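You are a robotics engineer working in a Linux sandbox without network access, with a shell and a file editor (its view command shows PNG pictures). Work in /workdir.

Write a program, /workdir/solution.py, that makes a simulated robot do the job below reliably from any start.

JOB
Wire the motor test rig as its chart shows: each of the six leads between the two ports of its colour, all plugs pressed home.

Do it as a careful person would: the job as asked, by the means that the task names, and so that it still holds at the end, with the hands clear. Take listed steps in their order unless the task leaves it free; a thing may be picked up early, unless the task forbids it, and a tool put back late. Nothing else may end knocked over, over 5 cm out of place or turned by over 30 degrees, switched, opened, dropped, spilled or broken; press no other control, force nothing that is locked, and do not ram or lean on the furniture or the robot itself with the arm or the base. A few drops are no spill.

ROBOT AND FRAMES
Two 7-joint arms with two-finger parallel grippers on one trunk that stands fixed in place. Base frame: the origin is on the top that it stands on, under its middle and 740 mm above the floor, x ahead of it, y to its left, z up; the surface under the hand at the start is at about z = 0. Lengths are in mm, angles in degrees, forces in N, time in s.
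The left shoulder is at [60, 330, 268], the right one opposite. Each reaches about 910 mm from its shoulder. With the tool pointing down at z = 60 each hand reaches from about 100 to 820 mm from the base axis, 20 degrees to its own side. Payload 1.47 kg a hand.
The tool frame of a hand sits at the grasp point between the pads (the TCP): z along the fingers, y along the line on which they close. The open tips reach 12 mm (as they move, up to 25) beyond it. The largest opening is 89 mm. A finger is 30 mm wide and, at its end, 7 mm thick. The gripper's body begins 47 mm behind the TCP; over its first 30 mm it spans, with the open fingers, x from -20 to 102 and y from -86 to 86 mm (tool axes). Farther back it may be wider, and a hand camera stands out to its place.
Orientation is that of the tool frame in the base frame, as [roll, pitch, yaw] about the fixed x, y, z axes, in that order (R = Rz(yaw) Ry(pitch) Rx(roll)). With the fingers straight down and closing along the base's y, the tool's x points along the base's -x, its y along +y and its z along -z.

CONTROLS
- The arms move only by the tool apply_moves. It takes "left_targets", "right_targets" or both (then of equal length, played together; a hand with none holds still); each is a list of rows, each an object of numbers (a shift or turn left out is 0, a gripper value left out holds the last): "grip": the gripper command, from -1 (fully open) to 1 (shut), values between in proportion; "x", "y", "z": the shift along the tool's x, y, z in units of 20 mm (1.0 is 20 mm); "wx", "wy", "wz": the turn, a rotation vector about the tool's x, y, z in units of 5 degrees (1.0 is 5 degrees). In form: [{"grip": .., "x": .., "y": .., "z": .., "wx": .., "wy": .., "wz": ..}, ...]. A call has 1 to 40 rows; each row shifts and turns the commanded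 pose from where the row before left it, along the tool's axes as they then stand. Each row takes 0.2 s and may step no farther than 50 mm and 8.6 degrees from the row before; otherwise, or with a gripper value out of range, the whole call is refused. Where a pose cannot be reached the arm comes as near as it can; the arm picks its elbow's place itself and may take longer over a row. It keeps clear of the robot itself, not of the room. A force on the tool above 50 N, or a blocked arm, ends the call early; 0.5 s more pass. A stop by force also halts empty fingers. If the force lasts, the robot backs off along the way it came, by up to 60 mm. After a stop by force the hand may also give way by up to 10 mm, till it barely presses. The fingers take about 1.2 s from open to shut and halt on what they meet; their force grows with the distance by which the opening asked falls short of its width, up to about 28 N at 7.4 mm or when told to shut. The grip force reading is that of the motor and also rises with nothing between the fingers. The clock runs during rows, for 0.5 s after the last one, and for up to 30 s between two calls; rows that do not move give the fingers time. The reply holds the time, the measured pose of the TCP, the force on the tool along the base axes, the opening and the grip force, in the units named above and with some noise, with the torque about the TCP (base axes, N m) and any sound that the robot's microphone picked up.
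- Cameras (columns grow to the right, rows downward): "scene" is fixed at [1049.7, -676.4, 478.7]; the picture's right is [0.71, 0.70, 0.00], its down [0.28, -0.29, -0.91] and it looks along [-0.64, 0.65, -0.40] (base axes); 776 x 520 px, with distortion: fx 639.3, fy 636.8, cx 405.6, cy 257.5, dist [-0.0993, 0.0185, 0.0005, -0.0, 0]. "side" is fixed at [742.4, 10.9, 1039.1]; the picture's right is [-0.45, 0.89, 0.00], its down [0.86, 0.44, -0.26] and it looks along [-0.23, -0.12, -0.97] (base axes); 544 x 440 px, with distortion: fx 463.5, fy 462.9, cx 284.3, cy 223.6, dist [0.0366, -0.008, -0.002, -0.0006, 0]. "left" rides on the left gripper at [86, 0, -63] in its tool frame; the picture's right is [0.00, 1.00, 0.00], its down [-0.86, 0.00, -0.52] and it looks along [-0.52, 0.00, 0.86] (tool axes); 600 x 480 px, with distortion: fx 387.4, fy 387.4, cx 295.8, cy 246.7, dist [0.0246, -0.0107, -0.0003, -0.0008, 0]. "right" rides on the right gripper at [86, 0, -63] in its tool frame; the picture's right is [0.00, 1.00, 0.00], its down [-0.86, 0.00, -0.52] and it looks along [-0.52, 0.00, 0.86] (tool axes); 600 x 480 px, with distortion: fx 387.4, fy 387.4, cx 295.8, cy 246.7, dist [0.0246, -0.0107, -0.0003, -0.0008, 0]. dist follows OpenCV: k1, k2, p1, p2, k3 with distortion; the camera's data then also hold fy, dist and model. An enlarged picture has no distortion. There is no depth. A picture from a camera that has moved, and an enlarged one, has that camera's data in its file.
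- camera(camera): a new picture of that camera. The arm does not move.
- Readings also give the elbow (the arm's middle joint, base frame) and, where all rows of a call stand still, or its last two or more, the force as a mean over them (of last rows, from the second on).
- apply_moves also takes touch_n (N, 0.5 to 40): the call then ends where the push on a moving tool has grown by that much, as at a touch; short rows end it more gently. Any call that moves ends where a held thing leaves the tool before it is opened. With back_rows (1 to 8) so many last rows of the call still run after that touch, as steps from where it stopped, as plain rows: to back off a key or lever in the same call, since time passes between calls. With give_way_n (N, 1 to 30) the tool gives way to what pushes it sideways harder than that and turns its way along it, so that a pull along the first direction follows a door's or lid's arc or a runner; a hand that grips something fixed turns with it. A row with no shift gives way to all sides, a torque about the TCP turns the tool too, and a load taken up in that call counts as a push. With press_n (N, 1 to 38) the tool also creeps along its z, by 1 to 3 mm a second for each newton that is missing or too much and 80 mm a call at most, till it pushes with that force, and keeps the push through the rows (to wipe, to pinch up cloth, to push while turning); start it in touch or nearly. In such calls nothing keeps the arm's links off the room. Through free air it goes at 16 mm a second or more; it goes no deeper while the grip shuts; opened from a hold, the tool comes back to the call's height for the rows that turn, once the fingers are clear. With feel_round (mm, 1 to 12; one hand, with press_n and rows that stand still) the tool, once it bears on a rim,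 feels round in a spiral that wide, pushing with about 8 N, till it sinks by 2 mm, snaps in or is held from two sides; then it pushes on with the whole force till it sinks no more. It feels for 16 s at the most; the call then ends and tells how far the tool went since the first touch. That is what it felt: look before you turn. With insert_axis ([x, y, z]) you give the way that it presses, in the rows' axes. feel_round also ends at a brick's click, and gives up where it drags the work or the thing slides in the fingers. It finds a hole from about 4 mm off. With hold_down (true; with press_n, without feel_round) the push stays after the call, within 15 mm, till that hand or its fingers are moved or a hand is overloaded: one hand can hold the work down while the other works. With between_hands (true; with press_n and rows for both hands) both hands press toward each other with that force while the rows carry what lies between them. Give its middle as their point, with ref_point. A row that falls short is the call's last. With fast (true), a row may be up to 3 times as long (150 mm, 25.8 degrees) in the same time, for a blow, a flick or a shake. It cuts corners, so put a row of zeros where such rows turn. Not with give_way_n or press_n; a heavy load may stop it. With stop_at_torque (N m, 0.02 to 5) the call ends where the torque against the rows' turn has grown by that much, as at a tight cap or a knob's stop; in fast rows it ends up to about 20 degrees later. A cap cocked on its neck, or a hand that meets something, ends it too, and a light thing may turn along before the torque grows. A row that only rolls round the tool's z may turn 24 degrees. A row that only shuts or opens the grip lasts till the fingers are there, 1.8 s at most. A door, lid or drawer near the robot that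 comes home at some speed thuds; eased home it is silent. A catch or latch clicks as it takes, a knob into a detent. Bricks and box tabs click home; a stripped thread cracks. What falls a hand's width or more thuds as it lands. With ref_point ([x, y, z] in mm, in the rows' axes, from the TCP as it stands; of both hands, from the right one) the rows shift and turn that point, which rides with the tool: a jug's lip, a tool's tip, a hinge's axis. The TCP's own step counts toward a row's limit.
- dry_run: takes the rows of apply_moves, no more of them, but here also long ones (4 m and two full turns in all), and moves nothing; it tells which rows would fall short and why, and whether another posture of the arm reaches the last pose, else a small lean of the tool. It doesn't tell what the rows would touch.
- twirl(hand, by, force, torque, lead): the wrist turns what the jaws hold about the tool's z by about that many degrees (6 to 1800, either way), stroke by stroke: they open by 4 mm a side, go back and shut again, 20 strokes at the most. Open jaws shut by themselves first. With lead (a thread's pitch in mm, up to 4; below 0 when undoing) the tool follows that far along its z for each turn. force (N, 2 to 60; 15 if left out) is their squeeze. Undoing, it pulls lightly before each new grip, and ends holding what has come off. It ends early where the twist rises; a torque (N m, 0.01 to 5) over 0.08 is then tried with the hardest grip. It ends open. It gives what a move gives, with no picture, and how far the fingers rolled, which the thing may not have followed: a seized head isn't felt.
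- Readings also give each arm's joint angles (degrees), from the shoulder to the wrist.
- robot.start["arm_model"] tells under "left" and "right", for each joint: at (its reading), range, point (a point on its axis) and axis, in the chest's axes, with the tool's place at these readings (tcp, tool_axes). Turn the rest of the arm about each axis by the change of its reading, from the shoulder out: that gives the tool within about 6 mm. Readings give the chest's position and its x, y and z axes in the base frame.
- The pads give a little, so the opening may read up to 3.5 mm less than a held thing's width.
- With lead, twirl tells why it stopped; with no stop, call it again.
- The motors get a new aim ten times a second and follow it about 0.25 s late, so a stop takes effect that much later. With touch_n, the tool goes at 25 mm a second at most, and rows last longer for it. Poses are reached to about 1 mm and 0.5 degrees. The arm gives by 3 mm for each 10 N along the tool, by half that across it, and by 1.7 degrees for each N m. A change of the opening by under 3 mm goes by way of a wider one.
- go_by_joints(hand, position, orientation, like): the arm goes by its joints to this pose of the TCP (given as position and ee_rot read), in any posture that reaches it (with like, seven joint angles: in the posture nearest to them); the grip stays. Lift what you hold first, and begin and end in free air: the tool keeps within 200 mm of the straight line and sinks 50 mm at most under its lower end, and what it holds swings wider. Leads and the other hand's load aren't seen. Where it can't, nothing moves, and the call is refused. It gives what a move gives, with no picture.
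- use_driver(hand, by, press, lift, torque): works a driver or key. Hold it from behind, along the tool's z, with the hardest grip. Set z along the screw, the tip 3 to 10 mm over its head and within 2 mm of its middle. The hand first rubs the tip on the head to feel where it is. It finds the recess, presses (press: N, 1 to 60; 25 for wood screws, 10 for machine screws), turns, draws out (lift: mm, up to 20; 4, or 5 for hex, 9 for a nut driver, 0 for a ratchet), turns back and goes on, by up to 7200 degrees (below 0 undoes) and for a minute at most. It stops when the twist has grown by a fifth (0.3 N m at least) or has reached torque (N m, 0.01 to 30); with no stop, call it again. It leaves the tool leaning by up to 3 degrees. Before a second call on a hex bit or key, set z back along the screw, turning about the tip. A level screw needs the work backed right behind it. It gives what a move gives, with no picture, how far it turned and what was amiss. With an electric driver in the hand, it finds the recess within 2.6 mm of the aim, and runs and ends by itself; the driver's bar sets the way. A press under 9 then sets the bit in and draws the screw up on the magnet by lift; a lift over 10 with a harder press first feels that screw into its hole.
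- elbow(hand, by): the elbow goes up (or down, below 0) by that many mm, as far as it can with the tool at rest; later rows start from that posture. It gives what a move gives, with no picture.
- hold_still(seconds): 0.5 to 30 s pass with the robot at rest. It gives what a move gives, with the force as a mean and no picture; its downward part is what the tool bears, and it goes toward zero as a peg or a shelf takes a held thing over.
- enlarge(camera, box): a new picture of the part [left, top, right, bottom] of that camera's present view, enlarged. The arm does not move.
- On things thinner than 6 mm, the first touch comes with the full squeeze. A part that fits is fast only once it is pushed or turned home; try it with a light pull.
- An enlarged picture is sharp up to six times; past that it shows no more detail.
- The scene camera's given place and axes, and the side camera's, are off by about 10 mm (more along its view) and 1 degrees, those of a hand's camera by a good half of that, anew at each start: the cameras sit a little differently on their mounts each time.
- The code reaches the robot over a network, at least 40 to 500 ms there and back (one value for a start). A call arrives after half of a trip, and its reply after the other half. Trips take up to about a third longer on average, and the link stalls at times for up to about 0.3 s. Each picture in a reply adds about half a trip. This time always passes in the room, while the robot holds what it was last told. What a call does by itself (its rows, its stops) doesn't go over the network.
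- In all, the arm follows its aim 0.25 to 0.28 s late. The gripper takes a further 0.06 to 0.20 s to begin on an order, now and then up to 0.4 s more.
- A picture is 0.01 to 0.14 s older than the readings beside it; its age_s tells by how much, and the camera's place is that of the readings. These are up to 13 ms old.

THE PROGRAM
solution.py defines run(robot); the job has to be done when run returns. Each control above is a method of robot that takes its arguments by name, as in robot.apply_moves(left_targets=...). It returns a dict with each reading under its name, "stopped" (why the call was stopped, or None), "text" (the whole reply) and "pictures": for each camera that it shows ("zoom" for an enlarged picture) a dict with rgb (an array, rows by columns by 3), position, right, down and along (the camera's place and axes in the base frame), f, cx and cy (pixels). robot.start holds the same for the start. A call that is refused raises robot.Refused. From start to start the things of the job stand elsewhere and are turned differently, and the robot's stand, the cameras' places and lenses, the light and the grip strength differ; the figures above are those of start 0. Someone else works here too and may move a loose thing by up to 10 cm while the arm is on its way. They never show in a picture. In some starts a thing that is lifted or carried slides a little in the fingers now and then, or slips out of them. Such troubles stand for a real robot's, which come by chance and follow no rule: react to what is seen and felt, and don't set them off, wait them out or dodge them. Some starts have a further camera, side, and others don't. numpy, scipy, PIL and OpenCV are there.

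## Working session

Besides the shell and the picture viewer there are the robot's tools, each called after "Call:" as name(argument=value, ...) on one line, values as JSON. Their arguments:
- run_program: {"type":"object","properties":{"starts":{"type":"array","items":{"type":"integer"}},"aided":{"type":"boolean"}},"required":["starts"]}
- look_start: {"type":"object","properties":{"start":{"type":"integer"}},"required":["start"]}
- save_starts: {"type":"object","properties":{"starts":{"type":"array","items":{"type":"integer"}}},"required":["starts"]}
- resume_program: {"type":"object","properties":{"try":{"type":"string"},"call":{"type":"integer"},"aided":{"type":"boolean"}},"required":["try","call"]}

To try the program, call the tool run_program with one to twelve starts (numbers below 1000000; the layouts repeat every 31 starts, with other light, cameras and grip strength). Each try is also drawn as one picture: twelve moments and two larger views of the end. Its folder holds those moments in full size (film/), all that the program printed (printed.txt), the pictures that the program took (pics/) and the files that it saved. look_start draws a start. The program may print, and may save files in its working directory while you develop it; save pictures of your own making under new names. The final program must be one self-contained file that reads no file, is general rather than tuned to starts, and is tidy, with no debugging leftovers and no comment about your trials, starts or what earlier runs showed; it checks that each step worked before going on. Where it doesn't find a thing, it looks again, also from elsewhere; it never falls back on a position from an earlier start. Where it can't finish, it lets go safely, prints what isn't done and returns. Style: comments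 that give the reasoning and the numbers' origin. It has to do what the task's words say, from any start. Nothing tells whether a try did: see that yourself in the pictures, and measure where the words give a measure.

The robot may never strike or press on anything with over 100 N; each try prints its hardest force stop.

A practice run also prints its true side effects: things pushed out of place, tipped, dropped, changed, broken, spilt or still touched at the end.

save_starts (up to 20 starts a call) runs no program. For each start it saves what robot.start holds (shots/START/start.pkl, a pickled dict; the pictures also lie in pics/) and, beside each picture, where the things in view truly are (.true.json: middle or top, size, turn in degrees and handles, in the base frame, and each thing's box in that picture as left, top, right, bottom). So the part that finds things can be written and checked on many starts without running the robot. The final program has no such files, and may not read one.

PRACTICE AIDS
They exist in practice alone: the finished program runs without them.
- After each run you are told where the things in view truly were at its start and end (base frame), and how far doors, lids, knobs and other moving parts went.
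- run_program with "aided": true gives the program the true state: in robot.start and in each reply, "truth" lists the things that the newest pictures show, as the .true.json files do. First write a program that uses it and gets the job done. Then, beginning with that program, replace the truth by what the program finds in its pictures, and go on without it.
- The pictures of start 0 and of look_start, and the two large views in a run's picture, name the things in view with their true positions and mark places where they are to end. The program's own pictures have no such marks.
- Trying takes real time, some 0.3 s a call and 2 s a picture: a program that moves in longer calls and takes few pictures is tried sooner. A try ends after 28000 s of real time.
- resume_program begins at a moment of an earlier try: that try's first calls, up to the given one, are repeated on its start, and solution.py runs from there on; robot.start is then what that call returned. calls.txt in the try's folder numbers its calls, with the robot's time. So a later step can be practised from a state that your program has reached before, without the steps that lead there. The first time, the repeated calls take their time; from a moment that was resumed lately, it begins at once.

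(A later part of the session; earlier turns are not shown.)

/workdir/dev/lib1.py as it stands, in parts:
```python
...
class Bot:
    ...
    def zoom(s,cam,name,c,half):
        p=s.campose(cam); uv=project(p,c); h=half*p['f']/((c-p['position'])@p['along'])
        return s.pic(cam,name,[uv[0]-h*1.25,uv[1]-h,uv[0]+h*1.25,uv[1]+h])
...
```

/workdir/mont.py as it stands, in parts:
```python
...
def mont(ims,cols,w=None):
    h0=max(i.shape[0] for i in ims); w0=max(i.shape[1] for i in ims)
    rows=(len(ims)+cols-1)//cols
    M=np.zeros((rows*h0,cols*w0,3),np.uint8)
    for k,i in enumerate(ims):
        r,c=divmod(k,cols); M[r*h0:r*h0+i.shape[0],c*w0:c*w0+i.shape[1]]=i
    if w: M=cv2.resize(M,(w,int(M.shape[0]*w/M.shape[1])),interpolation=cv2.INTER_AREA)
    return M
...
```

Call:
run_program(starts=[1125,1117,1120,1122,1124,1126,1128,1129,1131,1133,1134,1135])

```text
start 1125: the program ran to its end; ended at 764 s after 454 calls; force stops 0; side effects: none; picture: runs/038_start1125/film.png
truly, at the start (base frame, mm): red lead middle [355.0, -284.0, 10.0]; red plug middle [466.0, -291.0, 6.0], turned -93.0 degrees; red plug middle [245.0, -278.0, 6.0], turned 87.0 degrees; black lead middle [413.0, -348.0, 3.0]; black plug middle [523.0, -355.0, 6.0], turned -93.0 degrees; black plug middle [302.0, -342.0, 6.0], turned 87.0 degrees; blue lead middle [347.0, 275.0, 8.0]; blue plug middle [458.0, 269.0, 6.0], turned -93.0 degrees; blue plug middle [237.0, 281.0, 6.0], turned 87.0 degrees; yellow lead middle [452.0, 340.0, 3.0]; yellow plug middle [562.0, 333.0, 6.0], turned -94.0 degrees; yellow plug middle [341.0, 346.0, 6.0], turned 86.0 degrees; orange lead middle [439.0, 283.0, 3.0]; orange plug middle [549.0, 261.0, 6.0], turned -97.0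 degrees; orange plug middle [330.0, 287.0, 6.0], turned 83.0 degrees; sensor lead middle [422.0, -295.0, 2.0]
truly, at the end (base frame, mm): red lead middle [471.0, -54.0, 80.0]; red plug middle [463.0, -87.0, 45.0], turned -174.0 degrees; red plug middle [450.0, -39.0, 42.0], turned 16.0 degrees; black lead middle [493.0, -68.0, 103.0]; black plug middle [493.0, -87.0, 45.0], turned -157.0 degrees; black plug middle [482.0, -39.0, 42.0], turned 14.0 degrees; blue lead middle [446.0, 71.0, 100.0]; blue plug middle [436.0, 107.0, 40.0], turned 16.0 degrees; blue plug middle [448.0, 29.0, 42.0], turned 164.0 degrees; yellow lead middle [476.0, 80.0, 96.0]; yellow plug middle [464.0, 107.0, 40.0], turned 57.0 degrees; yellow plug middle [478.0, 29.0, 42.0], turned 164.0 degrees; orange lead middle [492.0, 73.0, 98.0]; orange plug middle [492.0, 107.0, 40.0], turned 20.0 degrees; orange plug middle [508.0, 29.0, 42.0], turned 159.0 degrees; sensor lead middle [500.0, 46.0, 90.0]
Done: all twelve plugs snapped in and were seen to be home.

start 1117: the program ran to its end; ended at 1054 s after 608 calls; force stops 0; side effects: none; picture: runs/038_start1117/film.png
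truly, at the start (base frame, mm): red lead middle [405.0, -271.0, 3.0]; red plug middle [516.0, -278.0, 6.0], turned -94.0 degrees; red plug middle [295.0, -263.0, 6.0], turned 86.0 degrees; black lead middle [354.0, -343.0, 3.0]; black plug middle [465.0, -346.0, 6.0], turned -92.0 degrees; black plug middle [244.0, -340.0, 6.0], turned 88.0 degrees; blue lead middle [294.0, 271.0, 3.0]; blue plug middle [405.0, 272.0, 6.0], turned -89.0 degrees; blue plug middle [184.0, 270.0, 6.0], turned 91.0 degrees; yellow lead middle [282.0, 327.0, 3.0]; yellow plug middle [392.0, 320.0, 6.0], turned -92.0 degrees; yellow plug middle [171.0, 335.0, 6.0], turned 86.0 degrees; orange lead middle [369.0, 313.0, 3.0]; orange plug middle [479.0, 303.0, 6.0], turned -95.0 degrees; orange plug middle [258.0, 322.0, 6.0], turned 86.0 degrees; sensor lead middle [342.0, -304.0, 3.0]
truly, at the end (base frame, mm): red lead middle [416.0, -57.0, 81.0]; red plug middle [413.0, -87.0, 45.0], turned -157.0 degrees; red plug middle [400.0, -39.0, 42.0], turned 14.0 degrees; black lead middle [438.0, -73.0, 99.0]; black plug middle [443.0, -87.0, 45.0], turned -156.0 degrees; black plug middle [432.0, -39.0, 42.0], turned 14.0 degrees; blue lead middle [401.0, 79.0, 96.0]; blue plug middle [386.0, 107.0, 40.0], turned 51.0 degrees; blue plug middle [398.0, 29.0, 42.0], turned 165.0 degrees; yellow lead middle [429.0, 80.0, 95.0]; yellow plug middle [414.0, 107.0, 40.0], turned 62.0 degrees; yellow plug middle [428.0, 29.0, 42.0], turned 163.0 degrees; orange lead middle [458.0, 79.0, 96.0]; orange plug middle [442.0, 107.0, 40.0], turned 48.0 degrees; orange plug middle [458.0, 29.0, 42.0], turned 165.0 degrees; sensor lead middle [460.0, 51.0, 79.0]
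white lead: the plug is not where it seemed to be
white lead: stopped in row 1 (left hand): the held thing left the tool; the commanded pose is now the measured one
Done: all twelve plugs snapped in and were seen to be home.

start 1120: the program ran to its end; ended at 772 s after 494 calls; force stops 0; side effects: none; picture: runs/038_start1120/film.png
truly, at the start (base frame, mm): red lead middle [288.0, -286.0, 3.0]; red plug middle [394.0, -254.0, 6.0], turned -74.0 degrees; red plug middle [182.0, -317.0, 6.0], turned 106.0 degrees; black lead middle [401.0, -348.0, 3.0]; black plug middle [511.0, -346.0, 6.0], turned -88.0 degrees; black plug middle [290.0, -352.0, 6.0], turned 92.0 degrees; blue lead middle [339.0, 259.0, 4.0]; blue plug middle [449.0, 255.0, 6.0], turned -91.0 degrees; blue plug middle [229.0, 264.0, 6.0], turned 88.0 degrees; yellow lead middle [369.0, 346.0, 3.0]; yellow plug middle [480.0, 347.0, 6.0], turned -90.0 degrees; yellow plug middle [259.0, 345.0, 6.0], turned 90.0 degrees; orange lead middle [403.0, 257.0, 3.0]; orange plug middle [510.0, 229.0, 6.0], turned -104.0 degrees; orange plug middle [296.0, 285.0, 6.0], turned 76.0 degrees; sensor lead middle [408.0, -285.0, 3.0]
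truly, at the end (base frame, mm): red lead middle [420.0, -57.0, 83.0]; red plug middle [413.0, -87.0, 45.0], turned -165.0 degrees; red plug middle [400.0, -39.0, 42.0], turned 14.0 degrees; black lead middle [444.0, -66.0, 103.0]; black plug middle [443.0, -87.0, 45.0], turned -167.0 degrees; black plug middle [432.0, -39.0, 42.0], turned 14.0 degrees; blue lead middle [400.0, 80.0, 96.0]; blue plug middle [386.0, 107.0, 40.0], turned 60.0 degrees; blue plug middle [398.0, 29.0, 42.0], turned 164.0 degrees; yellow lead middle [428.0, 78.0, 96.0]; yellow plug middle [414.0, 107.0, 40.0], turned 44.0 degrees; yellow plug middle [428.0, 29.0, 42.0], turned 164.0 degrees; orange lead middle [457.0, 82.0, 95.0]; orange plug middle [442.0, 107.0, 40.0], turned 58.0 degrees; orange plug middle [458.0, 29.0, 42.0], turned 164.0 degrees; sensor lead middle [454.0, 44.0, 92.0]
white lead: the hanging plug was not seen
Done: all twelve plugs snapped in and were seen to be home.

start 1122: the program ran to its end; ended at 818 s after 519 calls; force stops 0; side effects: none; picture: runs/038_start1122/film.png
truly, at the start (base frame, mm): red lead middle [304.0, -266.0, 3.0]; red plug middle [413.0, -247.0, 6.0], turned -80.0 degrees; red plug middle [195.0, -284.0, 6.0], turned 100.0 degrees; black lead middle [448.0, -354.0, 3.0]; black plug middle [558.0, -355.0, 6.0], turned -90.0 degrees; black plug middle [337.0, -354.0, 6.0], turned 90.0 degrees; blue lead middle [388.0, 252.0, 3.0]; blue plug middle [499.0, 258.0, 6.0], turned -87.0 degrees; blue plug middle [278.0, 247.0, 6.0], turned 93.0 degrees; yellow lead middle [355.0, 341.0, 3.0]; yellow plug middle [465.0, 340.0, 6.0], turned -90.0 degrees; yellow plug middle [244.0, 341.0, 6.0], turned 90.0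 degrees; orange lead middle [406.0, 303.0, 3.0]; orange plug middle [516.0, 308.0, 6.0], turned -87.0 degrees; orange plug middle [296.0, 298.0, 6.0], turned 93.0 degrees; sensor lead middle [343.0, -322.0, 3.0]
truly, at the end (base frame, mm): red lead middle [469.0, -57.0, 83.0]; red plug middle [463.0, -87.0, 45.0], turned -163.0 degrees; red plug middle [450.0, -39.0, 42.0], turned 14.0 degrees; black lead middle [493.0, -66.0, 103.0]; black plug middle [493.0, -87.0, 45.0], turned -157.0 degrees; black plug middle [482.0, -39.0, 42.0], turned 15.0 degrees; blue lead middle [452.0, 79.0, 95.0]; blue plug middle [436.0, 107.0, 40.0], turned 57.0 degrees; blue plug middle [448.0, 29.0, 42.0], turned 164.0 degrees; yellow lead middle [479.0, 80.0, 95.0]; yellow plug middle [464.0, 107.0, 40.0], turned 60.0 degrees; yellow plug middle [478.0, 29.0, 42.0], turned 164.0 degrees; orange lead middle [506.0, 81.0, 95.0]; orange plug middle [492.0, 107.0, 40.0], turned 62.0 degrees; orange plug middle [508.0, 29.0, 42.0], turned 164.0 degrees; sensor lead middle [505.0, 44.0, 92.0]
Done: all twelve plugs snapped in and were seen to be home.

start 1124: the program ran to its end; ended at 891 s after 585 calls; force stops 0; side effects: none; picture: runs/038_start1124/film.png
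truly, at the start (base frame, mm): red lead middle [285.0, -241.0, 8.0]; red plug middle [396.0, -234.0, 6.0], turned -85.0 degrees; red plug middle [176.0, -252.0, 6.0], turned 95.0 degrees; black lead middle [418.0, -353.0, 3.0]; black plug middle [528.0, -353.0, 6.0], turned -90.0 degrees; black plug middle [307.0, -353.0, 6.0], turned 90.0 degrees; blue lead middle [424.0, 258.0, 3.0]; blue plug middle [535.0, 254.0, 6.0], turned -92.0 degrees; blue plug middle [314.0, 262.0, 6.0], turned 88.0 degrees; yellow lead middle [306.0, 303.0, 3.0]; yellow plug middle [403.0, 355.0, 6.0], turned -62.0 degrees; yellow plug middle [208.0, 250.0, 6.0], turned 118.0 degrees; orange lead middle [395.0, 288.0, 3.0]; orange plug middle [506.0, 283.0, 6.0], turned -92.0 degrees; orange plug middle [285.0, 292.0, 6.0], turned 88.0 degrees; sensor lead middle [336.0, -276.0, 3.0]
truly, at the end (base frame, mm): red lead middle [463.0, -52.0, 92.0]; red plug middle [463.0, -87.0, 45.0], turned 159.0 degrees; red plug middle [450.0, -39.0, 42.0], turned -2.0 degrees; black lead middle [493.0, -67.0, 103.0]; black plug middle [493.0, -87.0, 45.0], turned -156.0 degrees; black plug middle [482.0, -39.0, 42.0], turned 14.0 degrees; blue lead middle [448.0, 75.0, 98.0]; blue plug middle [436.0, 107.0, 40.0], turned 13.0 degrees; blue plug middle [448.0, 29.0, 42.0], turned 164.0 degrees; yellow lead middle [479.0, 81.0, 95.0]; yellow plug middle [464.0, 107.0, 40.0], turned 62.0 degrees; yellow plug middle [478.0, 29.0, 42.0], turned 164.0 degrees; orange lead middle [506.0, 81.0, 95.0]; orange plug middle [492.0, 107.0, 40.0], turned 63.0 degrees; orange plug middle [508.0, 29.0, 42.0], turned 165.0 degrees; sensor lead middle [504.0, 44.0, 92.0]
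red lead: the fingers did not close on the plug
Done: all twelve plugs snapped in and were seen to be home.

start 1126: the program ran to its end; ended at 714 s after 504 calls; force stops 0; side effects: none; picture: runs/038_start1126/film.png
truly, at the start (base frame, mm): red lead middle [335.0, -316.0, 5.0]; red plug middle [445.0, -326.0, 6.0], turned -94.0 degrees; red plug middle [226.0, -305.0, 6.0], turned 86.0 degrees; black lead middle [355.0, -395.0, 3.0]; black plug middle [465.0, -394.0, 6.0], turned -89.0 degrees; black plug middle [244.0, -397.0, 6.0], turned 91.0 degrees; blue lead middle [343.0, 199.0, 3.0]; blue plug middle [454.0, 192.0, 6.0], turned -94.0 degrees; blue plug middle [233.0, 206.0, 6.0], turned 86.0 degrees; yellow lead middle [396.0, 296.0, 3.0]; yellow plug middle [507.0, 294.0, 6.0], turned -91.0 degrees; yellow plug middle [286.0, 298.0, 6.0], turned 89.0 degrees; orange lead middle [300.0, 259.0, 3.0]; orange plug middle [409.0, 240.0, 6.0], turned -100.0 degrees; orange plug middle [191.0, 279.0, 6.0], turned 80.0 degrees; sensor lead middle [371.0, -314.0, 3.0]
truly, at the end (base frame, mm): red lead middle [420.0, -108.0, 84.0]; red plug middle [413.0, -137.0, 45.0], turned -165.0 degrees; red plug middle [400.0, -89.0, 42.0], turned 14.0 degrees; black lead middle [443.0, -116.0, 103.0]; black plug middle [443.0, -137.0, 45.0], turned -159.0 degrees; black plug middle [432.0, -89.0, 42.0], turned 14.0 degrees; blue lead middle [401.0, 29.0, 96.0]; blue plug middle [386.0, 57.0, 40.0], turned 46.0 degrees; blue plug middle [398.0, -21.0, 42.0], turned 164.0 degrees; yellow lead middle [429.0, 29.0, 96.0]; yellow plug middle [414.0, 57.0, 40.0], turned 44.0 degrees; yellow plug middle [428.0, -21.0, 42.0], turned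 165.0 degrees; orange lead middle [456.0, 31.0, 95.0]; orange plug middle [442.0, 57.0, 40.0], turned 61.0 degrees; orange plug middle [458.0, -21.0, 42.0], turned 163.0 degrees; sensor lead middle [454.0, -6.0, 92.0]
Done: all twelve plugs snapped in and were seen to be home.

start 1128: the program ran to its end; ended at 828 s after 486 calls; force stops 0; side effects: none; picture: runs/038_start1128/film.png
truly, at the start (base frame, mm): red lead middle [375.0, -269.0, 3.0]; red plug middle [486.0, -266.0, 6.0], turned -89.0 degrees; red plug middle [265.0, -271.0, 6.0], turned 91.0 degrees; black lead middle [315.0, -337.0, 3.0]; black plug middle [424.0, -347.0, 6.0], turned -98.0 degrees; black plug middle [205.0, -317.0, 6.0], turned 82.0 degrees; blue lead middle [392.0, 250.0, 3.0]; blue plug middle [503.0, 247.0, 6.0], turned -92.0 degrees; blue plug middle [282.0, 254.0, 6.0], turned 88.0 degrees; yellow lead middle [301.0, 316.0, 8.0]; yellow plug middle [411.0, 333.0, 6.0], turned -79.0 degrees; yellow plug middle [194.0, 290.0, 6.0], turned 101.0 degrees; orange lead middle [373.0, 302.0, 3.0]; orange plug middle [483.0, 302.0, 6.0], turned -90.0 degrees; orange plug middle [262.0, 303.0, 6.0], turned 90.0 degrees; sensor lead middle [393.0, -313.0, 3.0]
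truly, at the end (base frame, mm): red lead middle [419.0, -59.0, 82.0]; red plug middle [413.0, -88.0, 45.0], turned -157.0 degrees; red plug middle [400.0, -39.0, 42.0], turned 15.0 degrees; black lead middle [434.0, -71.0, 104.0]; black plug middle [443.0, -87.0, 45.0], turned -165.0 degrees; black plug middle [432.0, -39.0, 42.0], turned 17.0 degrees; blue lead middle [402.0, 78.0, 95.0]; blue plug middle [386.0, 107.0, 40.0], turned 49.0 degrees; blue plug middle [398.0, 29.0, 42.0], turned 163.0 degrees; yellow lead middle [419.0, 68.0, 100.0]; yellow plug middle [414.0, 107.0, 40.0], turned 12.0 degrees; yellow plug middle [428.0, 28.0, 42.0], turned 162.0 degrees; orange lead middle [457.0, 80.0, 95.0]; orange plug middle [442.0, 107.0, 40.0], turned 54.0 degrees; orange plug middle [458.0, 29.0, 42.0], turned 164.0 degrees; sensor lead middle [455.0, 45.0, 92.0]
Done: all twelve plugs snapped in and were seen to be home.

start 1129: the program ran to its end; ended at 904 s after 491 calls; force stops 0; side effects: none; picture: runs/038_start1129/film.png
truly, at the start (base frame, mm): red lead middle [366.0, -265.0, 3.0]; red plug middle [477.0, -266.0, 6.0], turned -91.0 degrees; red plug middle [256.0, -263.0, 6.0], turned 89.0 degrees; black lead middle [368.0, -353.0, 3.0]; black plug middle [478.0, -353.0, 6.0], turned -90.0 degrees; black plug middle [257.0, -353.0, 6.0], turned 90.0 degrees; blue lead middle [357.0, 253.0, 3.0]; blue plug middle [467.0, 247.0, 6.0], turned -93.0 degrees; blue plug middle [246.0, 260.0, 6.0], turned 87.0 degrees; yellow lead middle [380.0, 350.0, 3.0]; yellow plug middle [490.0, 345.0, 6.0], turned -92.0 degrees; yellow plug middle [269.0, 354.0, 6.0], turned 88.0 degrees; orange lead middle [381.0, 300.0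, 3.0]; orange plug middle [491.0, 306.0, 6.0], turned -87.0 degrees; orange plug middle [271.0, 294.0, 6.0], turned 93.0 degrees; sensor lead middle [334.0, -310.0, 3.0]
truly, at the end (base frame, mm): red lead middle [421.0, -58.0, 84.0]; red plug middle [413.0, -87.0, 45.0], turned -176.0 degrees; red plug middle [400.0, -39.0, 42.0], turned 15.0 degrees; black lead middle [443.0, -66.0, 103.0]; black plug middle [443.0, -87.0, 45.0], turned -165.0 degrees; black plug middle [432.0, -39.0, 42.0], turned 15.0 degrees; blue lead middle [401.0, 79.0, 95.0]; blue plug middle [386.0, 107.0, 40.0], turned 57.0 degrees; blue plug middle [398.0, 29.0, 42.0], turned 165.0 degrees; yellow lead middle [429.0, 80.0, 95.0]; yellow plug middle [414.0, 107.0, 40.0], turned 57.0 degrees; yellow plug middle [428.0, 29.0, 42.0], turned 164.0 degrees; orange lead middle [445.0, 66.0, 95.0]; orange plug middle [442.0, 107.0, 40.0], turned 55.0 degrees; orange plug middle [458.0, 29.0, 42.0], turned -95.0 degrees; sensor lead middle [450.0, 44.0, 88.0]
orange lead: the plug does not sit right in the fingers
Done: all twelve plugs snapped in and were seen to be home.

start 1131: the program ran to its end; ended at 744 s after 489 calls; force stops 0; side effects: none; picture: runs/038_start1131/film.png
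truly, at the start (base frame, mm): red lead middle [325.0, -304.0, 3.0]; red plug middle [435.0, -299.0, 6.0], turned -88.0 degrees; red plug middle [215.0, -308.0, 6.0], turned 92.0 degrees; black lead middle [368.0, -403.0, 3.0]; black plug middle [479.0, -403.0, 6.0], turned -90.0 degrees; black plug middle [257.0, -403.0, 6.0], turned 90.0 degrees; blue lead middle [306.0, 218.0, 3.0]; blue plug middle [416.0, 222.0, 6.0], turned -88.0 degrees; blue plug middle [196.0, 214.0, 6.0], turned 92.0 degrees; yellow lead middle [388.0, 255.0, 4.0]; yellow plug middle [487.0, 204.0, 6.0], turned -115.0 degrees; yellow plug middle [287.0, 298.0, 6.0], turned 65.0 degrees; orange lead middle [374.0, 253.0, 3.0]; orange plug middle [484.0, 247.0, 6.0], turned -93.0 degrees; orange plug middle [263.0, 258.0, 6.0], turned 87.0 degrees; sensor lead middle [315.0, -355.0, 3.0]
truly, at the end (base frame, mm): red lead middle [421.0, -109.0, 83.0]; red plug middle [413.0, -137.0, 45.0], turned -155.0 degrees; red plug middle [400.0, -89.0, 42.0], turned 14.0 degrees; black lead middle [445.0, -117.0, 103.0]; black plug middle [443.0, -137.0, 45.0], turned -156.0 degrees; black plug middle [432.0, -89.0, 42.0], turned 16.0 degrees; blue lead middle [394.0, 23.0, 100.0]; blue plug middle [386.0, 57.0, 40.0], turned -24.0 degrees; blue plug middle [398.0, -21.0, 42.0], turned 161.0 degrees; yellow lead middle [420.0, 25.0, 99.0]; yellow plug middle [414.0, 57.0, 40.0], turned 14.0 degrees; yellow plug middle [428.0, -21.0, 42.0], turned 163.0 degrees; orange lead middle [457.0, 31.0, 95.0]; orange plug middle [442.0, 57.0, 40.0], turned 58.0 degrees; orange plug middle [458.0, -21.0, 42.0], turned 163.0 degrees; sensor lead middle [455.0, -5.0, 92.0]
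blue lead: the fingers did not close on the plug
Done: all twelve plugs snapped in and were seen to be home.

start 1133: the program ran to its end; ended at 832 s after 512 calls; force stops 0; side effects: none; picture: runs/038_start1133/film.png
truly, at the start (base frame, mm): red lead middle [378.0, -307.0, 3.0]; red plug middle [488.0, -293.0, 6.0], turned -83.0 degrees; red plug middle [269.0, -320.0, 6.0], turned 97.0 degrees; black lead middle [390.0, -398.0, 3.0]; black plug middle [500.0, -391.0, 6.0], turned -86.0 degrees; black plug middle [279.0, -406.0, 6.0], turned 94.0 degrees; blue lead middle [439.0, 184.0, 3.0]; blue plug middle [550.0, 177.0, 6.0], turned -94.0 degrees; blue plug middle [329.0, 191.0, 6.0], turned 86.0 degrees; yellow lead middle [418.0, 293.0, 3.0]; yellow plug middle [529.0, 293.0, 6.0], turned -90.0 degrees; yellow plug middle [308.0, 293.0, 6.0], turned 90.0 degrees; orange lead middle [337.0, 251.0, 3.0]; orange plug middle [445.0, 229.0, 6.0], turned -101.0 degrees; orange plug middle [228.0, 273.0, 6.0], turned 79.0 degrees; sensor lead middle [402.0, -355.0, 3.0]
truly, at the end (base frame, mm): red lead middle [467.0, -107.0, 85.0]; red plug middle [463.0, -137.0, 45.0], turned -126.0 degrees; red plug middle [450.0, -89.0, 42.0], turned 21.0 degrees; black lead middle [493.0, -118.0, 103.0]; black plug middle [493.0, -137.0, 45.0], turned -156.0 degrees; black plug middle [482.0, -89.0, 42.0], turned 16.0 degrees; blue lead middle [449.0, 27.0, 98.0]; blue plug middle [436.0, 57.0, 40.0], turned 20.0 degrees; blue plug middle [448.0, -21.0, 42.0], turned 168.0 degrees; yellow lead middle [478.0, 30.0, 95.0]; yellow plug middle [464.0, 57.0, 40.0], turned 61.0 degrees; yellow plug middle [478.0, -21.0, 42.0], turned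 164.0 degrees; orange lead middle [507.0, 30.0, 95.0]; orange plug middle [492.0, 57.0, 40.0], turned 59.0 degrees; orange plug middle [508.0, -21.0, 42.0], turned 164.0 degrees; sensor lead middle [505.0, -6.0, 92.0]
Done: all twelve plugs snapped in and were seen to be home.

start 1134: the program ran to its end; ended at 814 s after 459 calls; force stops 0; side effects: none; picture: runs/038_start1134/film.png
truly, at the start (base frame, mm): red lead middle [381.0, -303.0, 3.0]; red plug middle [492.0, -297.0, 6.0], turned -87.0 degrees; red plug middle [271.0, -309.0, 6.0], turned 93.0 degrees; black lead middle [337.0, -389.0, 3.0]; black plug middle [448.0, -389.0, 6.0], turned -90.0 degrees; black plug middle [227.0, -390.0, 6.0], turned 90.0 degrees; blue lead middle [297.0, 192.0, 3.0]; blue plug middle [406.0, 212.0, 6.0], turned -80.0 degrees; blue plug middle [188.0, 173.0, 6.0], turned 100.0 degrees; yellow lead middle [392.0, 297.0, 3.0]; yellow plug middle [501.0, 284.0, 6.0], turned -97.0 degrees; yellow plug middle [282.0, 311.0, 6.0], turned 83.0 degrees; orange lead middle [368.0, 249.0, 3.0]; orange plug middle [477.0, 227.0, 6.0], turned -102.0 degrees; orange plug middle [260.0, 271.0, 6.0], turned 78.0 degrees; sensor lead middle [278.0, -328.0, 3.0]
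truly, at the end (base frame, mm): red lead middle [419.0, -108.0, 84.0]; red plug middle [413.0, -137.0, 45.0], turned -156.0 degrees; red plug middle [400.0, -89.0, 42.0], turned 14.0 degrees; black lead middle [444.0, -117.0, 103.0]; black plug middle [443.0, -137.0, 45.0], turned -156.0 degrees; black plug middle [432.0, -89.0, 42.0], turned 14.0 degrees; blue lead middle [401.0, 29.0, 96.0]; blue plug middle [386.0, 57.0, 40.0], turned 49.0 degrees; blue plug middle [398.0, -21.0, 42.0], turned 164.0 degrees; yellow lead middle [429.0, 31.0, 95.0]; yellow plug middle [414.0, 57.0, 40.0], turned 61.0 degrees; yellow plug middle [428.0, -21.0, 42.0], turned 163.0 degrees; orange lead middle [456.0, 31.0, 95.0]; orange plug middle [442.0, 57.0, 40.0], turned 61.0 degrees; orange plug middle [458.0, -21.0, 42.0], turned 164.0 degrees; sensor lead middle [454.0, -5.0, 92.0]
Done: all twelve plugs snapped in and were seen to be home.

start 1135: the program ran to its end; ended at 787 s after 505 calls; force stops 0; side effects: none; picture: runs/038_start1135/film.png
truly, at the start (base frame, mm): red lead middle [411.0, -316.0, 3.0]; red plug middle [521.0, -303.0, 6.0], turned -83.0 degrees; red plug middle [302.0, -330.0, 6.0], turned 97.0 degrees; black lead middle [415.0, -398.0, 3.0]; black plug middle [525.0, -391.0, 6.0], turned -86.0 degrees; black plug middle [305.0, -405.0, 6.0], turned 94.0 degrees; blue lead middle [346.0, 231.0, 6.0]; blue plug middle [451.0, 193.0, 6.0], turned -109.0 degrees; blue plug middle [242.0, 263.0, 6.0], turned 71.0 degrees; yellow lead middle [434.0, 291.0, 3.0]; yellow plug middle [544.0, 298.0, 6.0], turned -86.0 degrees; yellow plug middle [324.0, 284.0, 6.0], turned 94.0 degrees; orange lead middle [412.0, 238.0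, 3.0]; orange plug middle [522.0, 233.0, 6.0], turned -92.0 degrees; orange plug middle [301.0, 242.0, 6.0], turned 88.0 degrees; sensor lead middle [345.0, -373.0, 3.0]
truly, at the end (base frame, mm): red lead middle [468.0, -107.0, 85.0]; red plug middle [463.0, -137.0, 45.0], turned -159.0 degrees; red plug middle [450.0, -89.0, 42.0], turned 14.0 degrees; black lead middle [494.0, -117.0, 103.0]; black plug middle [493.0, -137.0, 45.0], turned -157.0 degrees; black plug middle [482.0, -89.0, 42.0], turned 15.0 degrees; blue lead middle [442.0, 24.0, 100.0]; blue plug middle [436.0, 57.0, 40.0], turned 17.0 degrees; blue plug middle [448.0, -21.0, 42.0], turned 163.0 degrees; yellow lead middle [473.0, 15.0, 99.0]; yellow plug middle [478.0, -21.0, 42.0], turned -131.0 degrees; yellow plug middle [464.0, 57.0, 40.0], turned 9.0 degrees; orange lead middle [507.0, 31.0, 95.0]; orange plug middle [492.0, 57.0, 40.0], turned 61.0 degrees; orange plug middle [508.0, -21.0, 42.0], turned 164.0 degrees; sensor lead middle [504.0, -5.0, 92.0]
Done: all twelve plugs snapped in and were seen to be home.
```

```bash
cd /workdir && python3 dev/whites.py 038; cmp solution.py dev/final_e.py && cmp solution.py runs/038_start1117/solution.py && echo same; grep -h -v "^Done" runs/038_*/printed.txt | sort | uniq -c
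```

```text
same
      1 blue lead: the fingers did not close on the plug
      1 orange lead: the plug does not sit right in the fingers
      1 red lead: the fingers did not close on the plug
      1 white lead: stopped in row 1 (left hand): the held thing left the tool; the commanded pose is now the measured one
      1 white lead: the hanging plug was not seen
      1 white lead: the plug is not where it seemed to be
```

View /workdir/v/a.png

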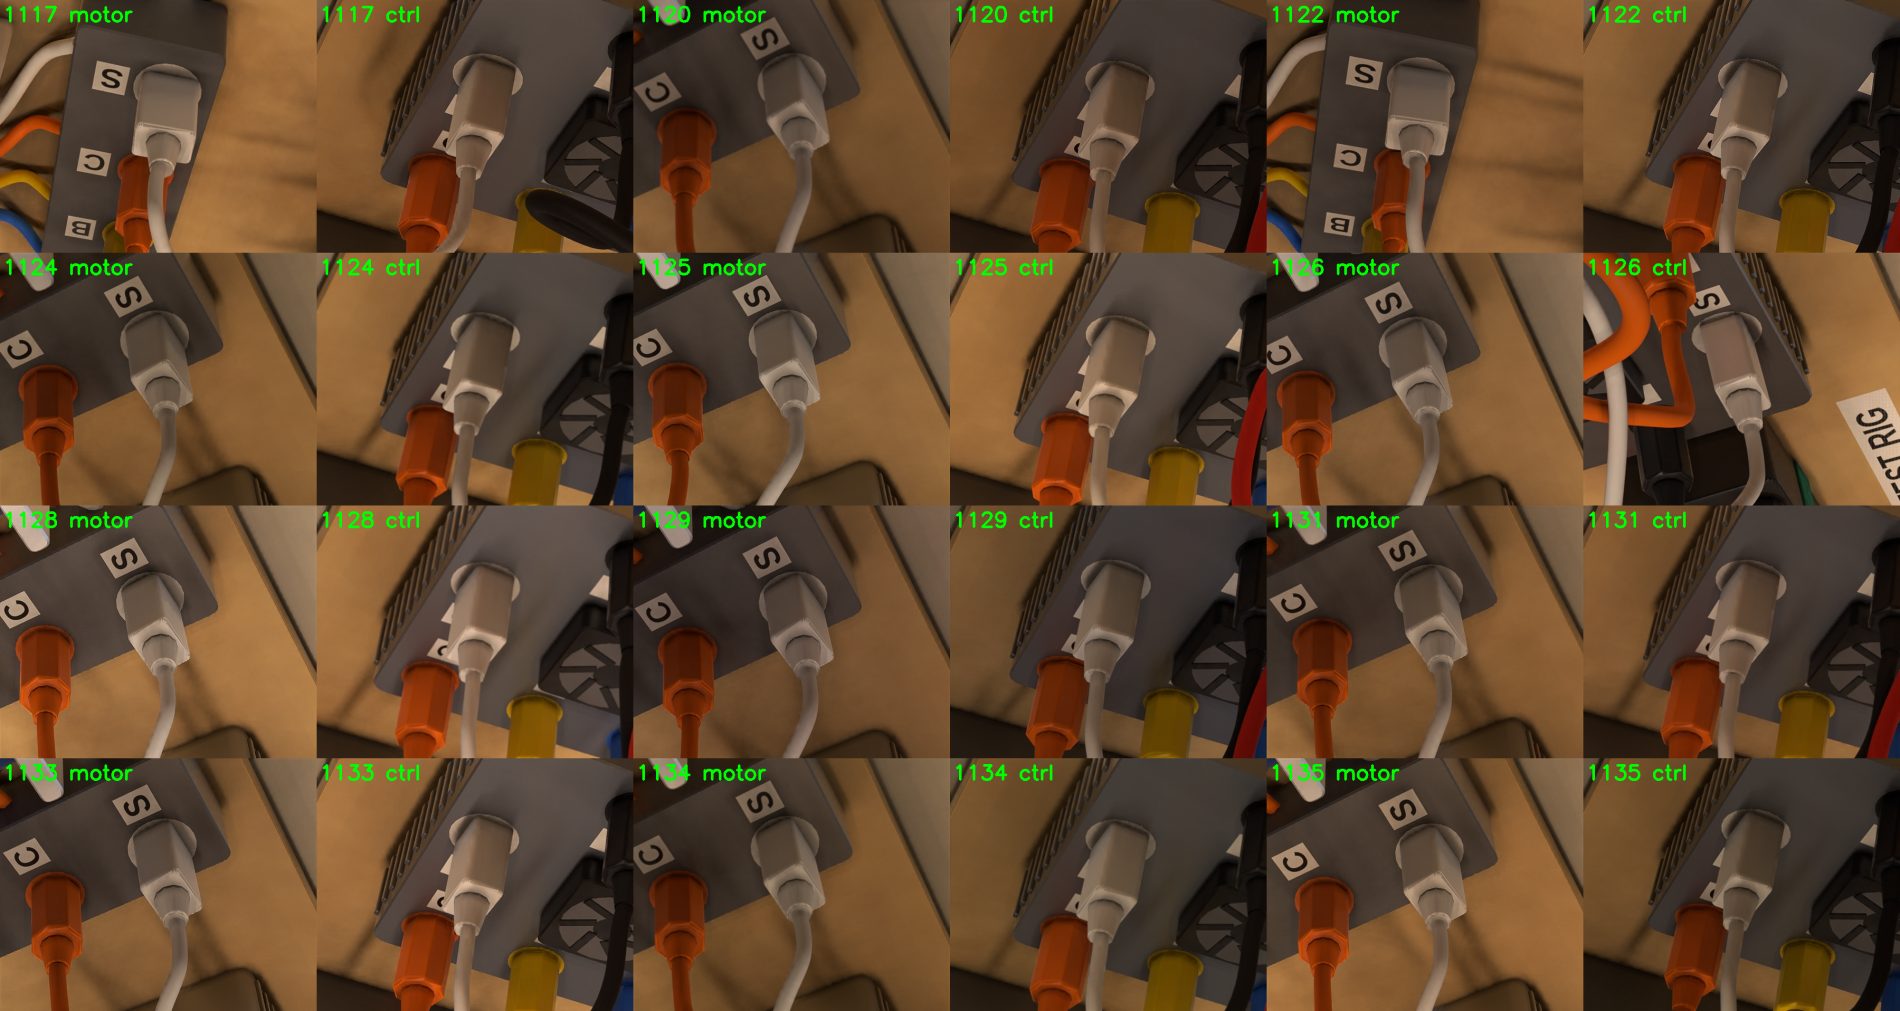

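View /workdir/runs/038_start1117/film.png

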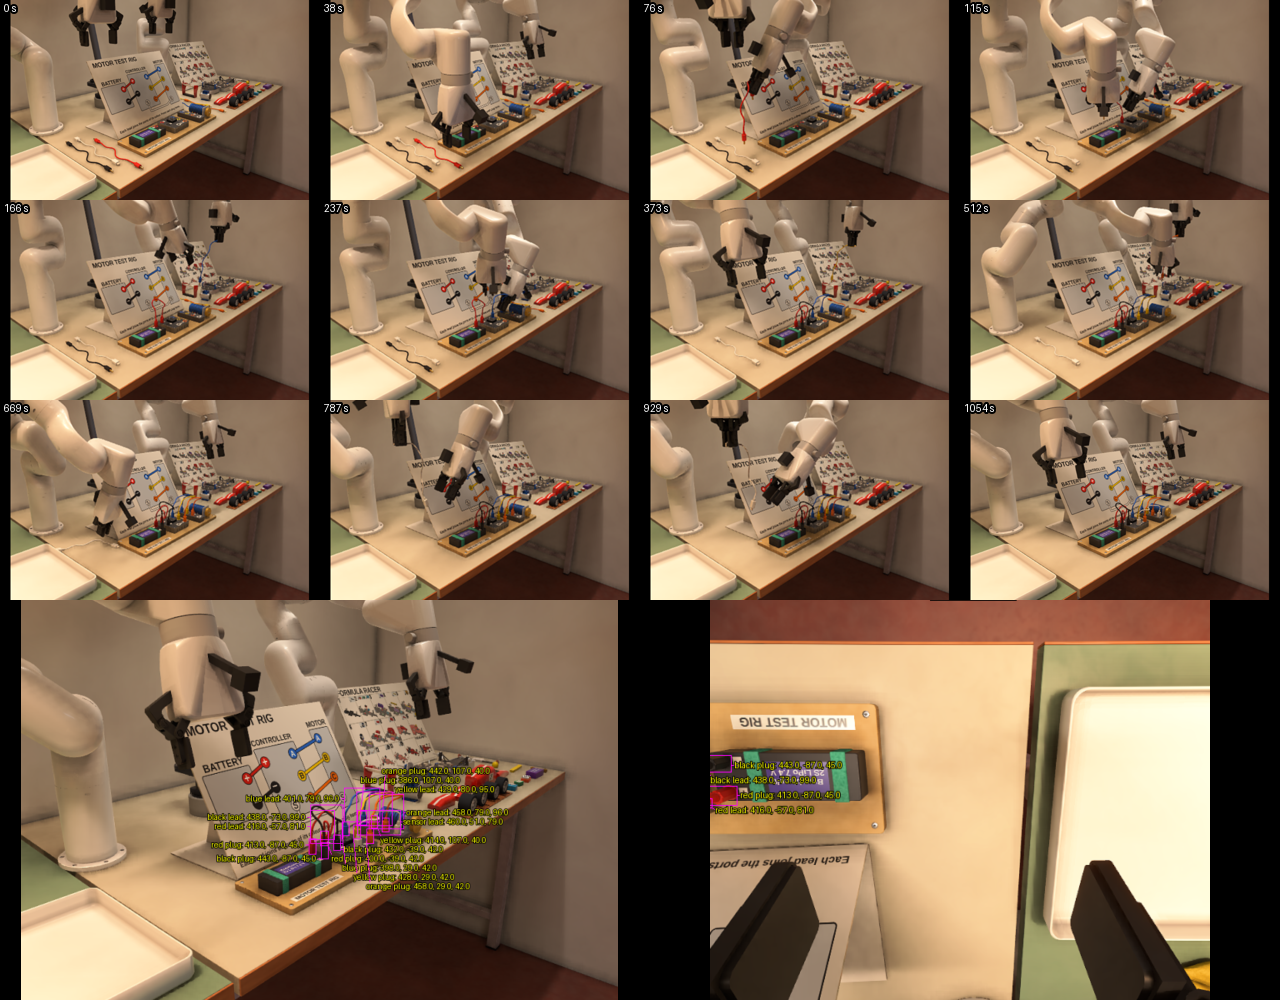

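```bash
cd /workdir && awk '$2>780 && $2<935 {printf "%s %s %s; ", $1,$2,substr($4,1,5)}' runs/038_start1117/calls.txt; echo; python3 - <<'EOF'
import glob,cv2,sys
sys.path.insert(0,'.'); from mont import mont
fs=sorted(glob.glob('runs/038_start1117/pics/*zoom.png'),key=lambda f:int(f.split('/')[-1].split('_')[0]))[-52:-16]
ims=[]
for f in fs:
    im=cv2.imread(f); cv2.putText(im,f.split('/')[-1][:3],(5,50),0,1.8,(0,255,0),4); ims.append(cv2.resize(im,(600,480)))
cv2.imwrite('v/a.png',mont(ims,9,1800))
EOF
cmp solution.py dev/final_e.py && echo final in place
```

```text
479 787.2 apply; 480 787.4 enlar; 481 799.2 apply; 482 799.4 enlar; 483 807.6 apply; 484 809.3 apply; 485 810.2 apply; 486 811.8 apply; 487 812.9 apply; 488 814.2 apply; 489 815.3 apply; 490 820.4 apply; 491 821.6 apply; 492 821.8 enlar; 493 823.4 apply; 494 826.5 hold_; 495 826.7 enlar; 496 834.5 apply; 497 836.1 hold_; 498 837.4 apply; 499 840.1 apply; 500 843.9 apply; 501 848.0 apply; 502 849.7 apply; 503 849.9 enlar; 504 850.9 enlar; 505 852.3 enlar; 506 857.3 apply; 507 861.6 apply; 508 861.7 enlar; 509 864.8 apply; 510 865.7 apply; 511 868.6 apply; 512 869.5 apply; 513 871.0 apply; 514 871.9 apply; 515 875.5 apply; 516 882.3 apply; 517 883.6 apply; 518 883.7 enlar; 519 885.3 apply; 520 888.5 hold_; 521 888.6 enlar; 522 897.5 apply; 523 897.7 enlar; 524 906.5 apply; 525 908.0 apply; 526 908.1 enlar; 527 909.7 apply; 528 912.9 hold_; 529 913.0 enlar; 530 921.3 apply; 531 921.5 enlar; 532 929.1 apply; 533 930.8 apply; 534 931.7 apply; 535 932.6 apply; 536 933.5 apply; 
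final in place
```

View /workdir/v/a.png

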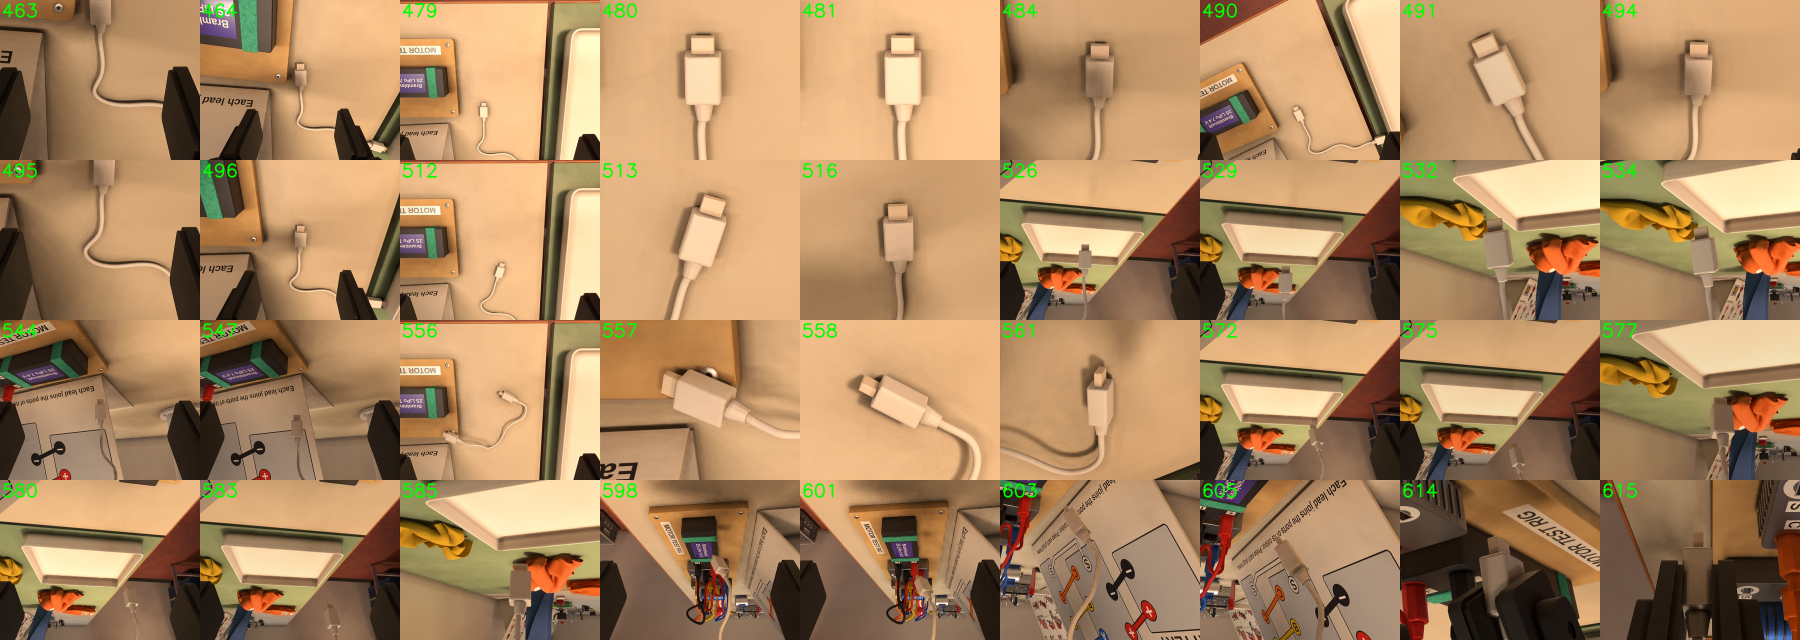

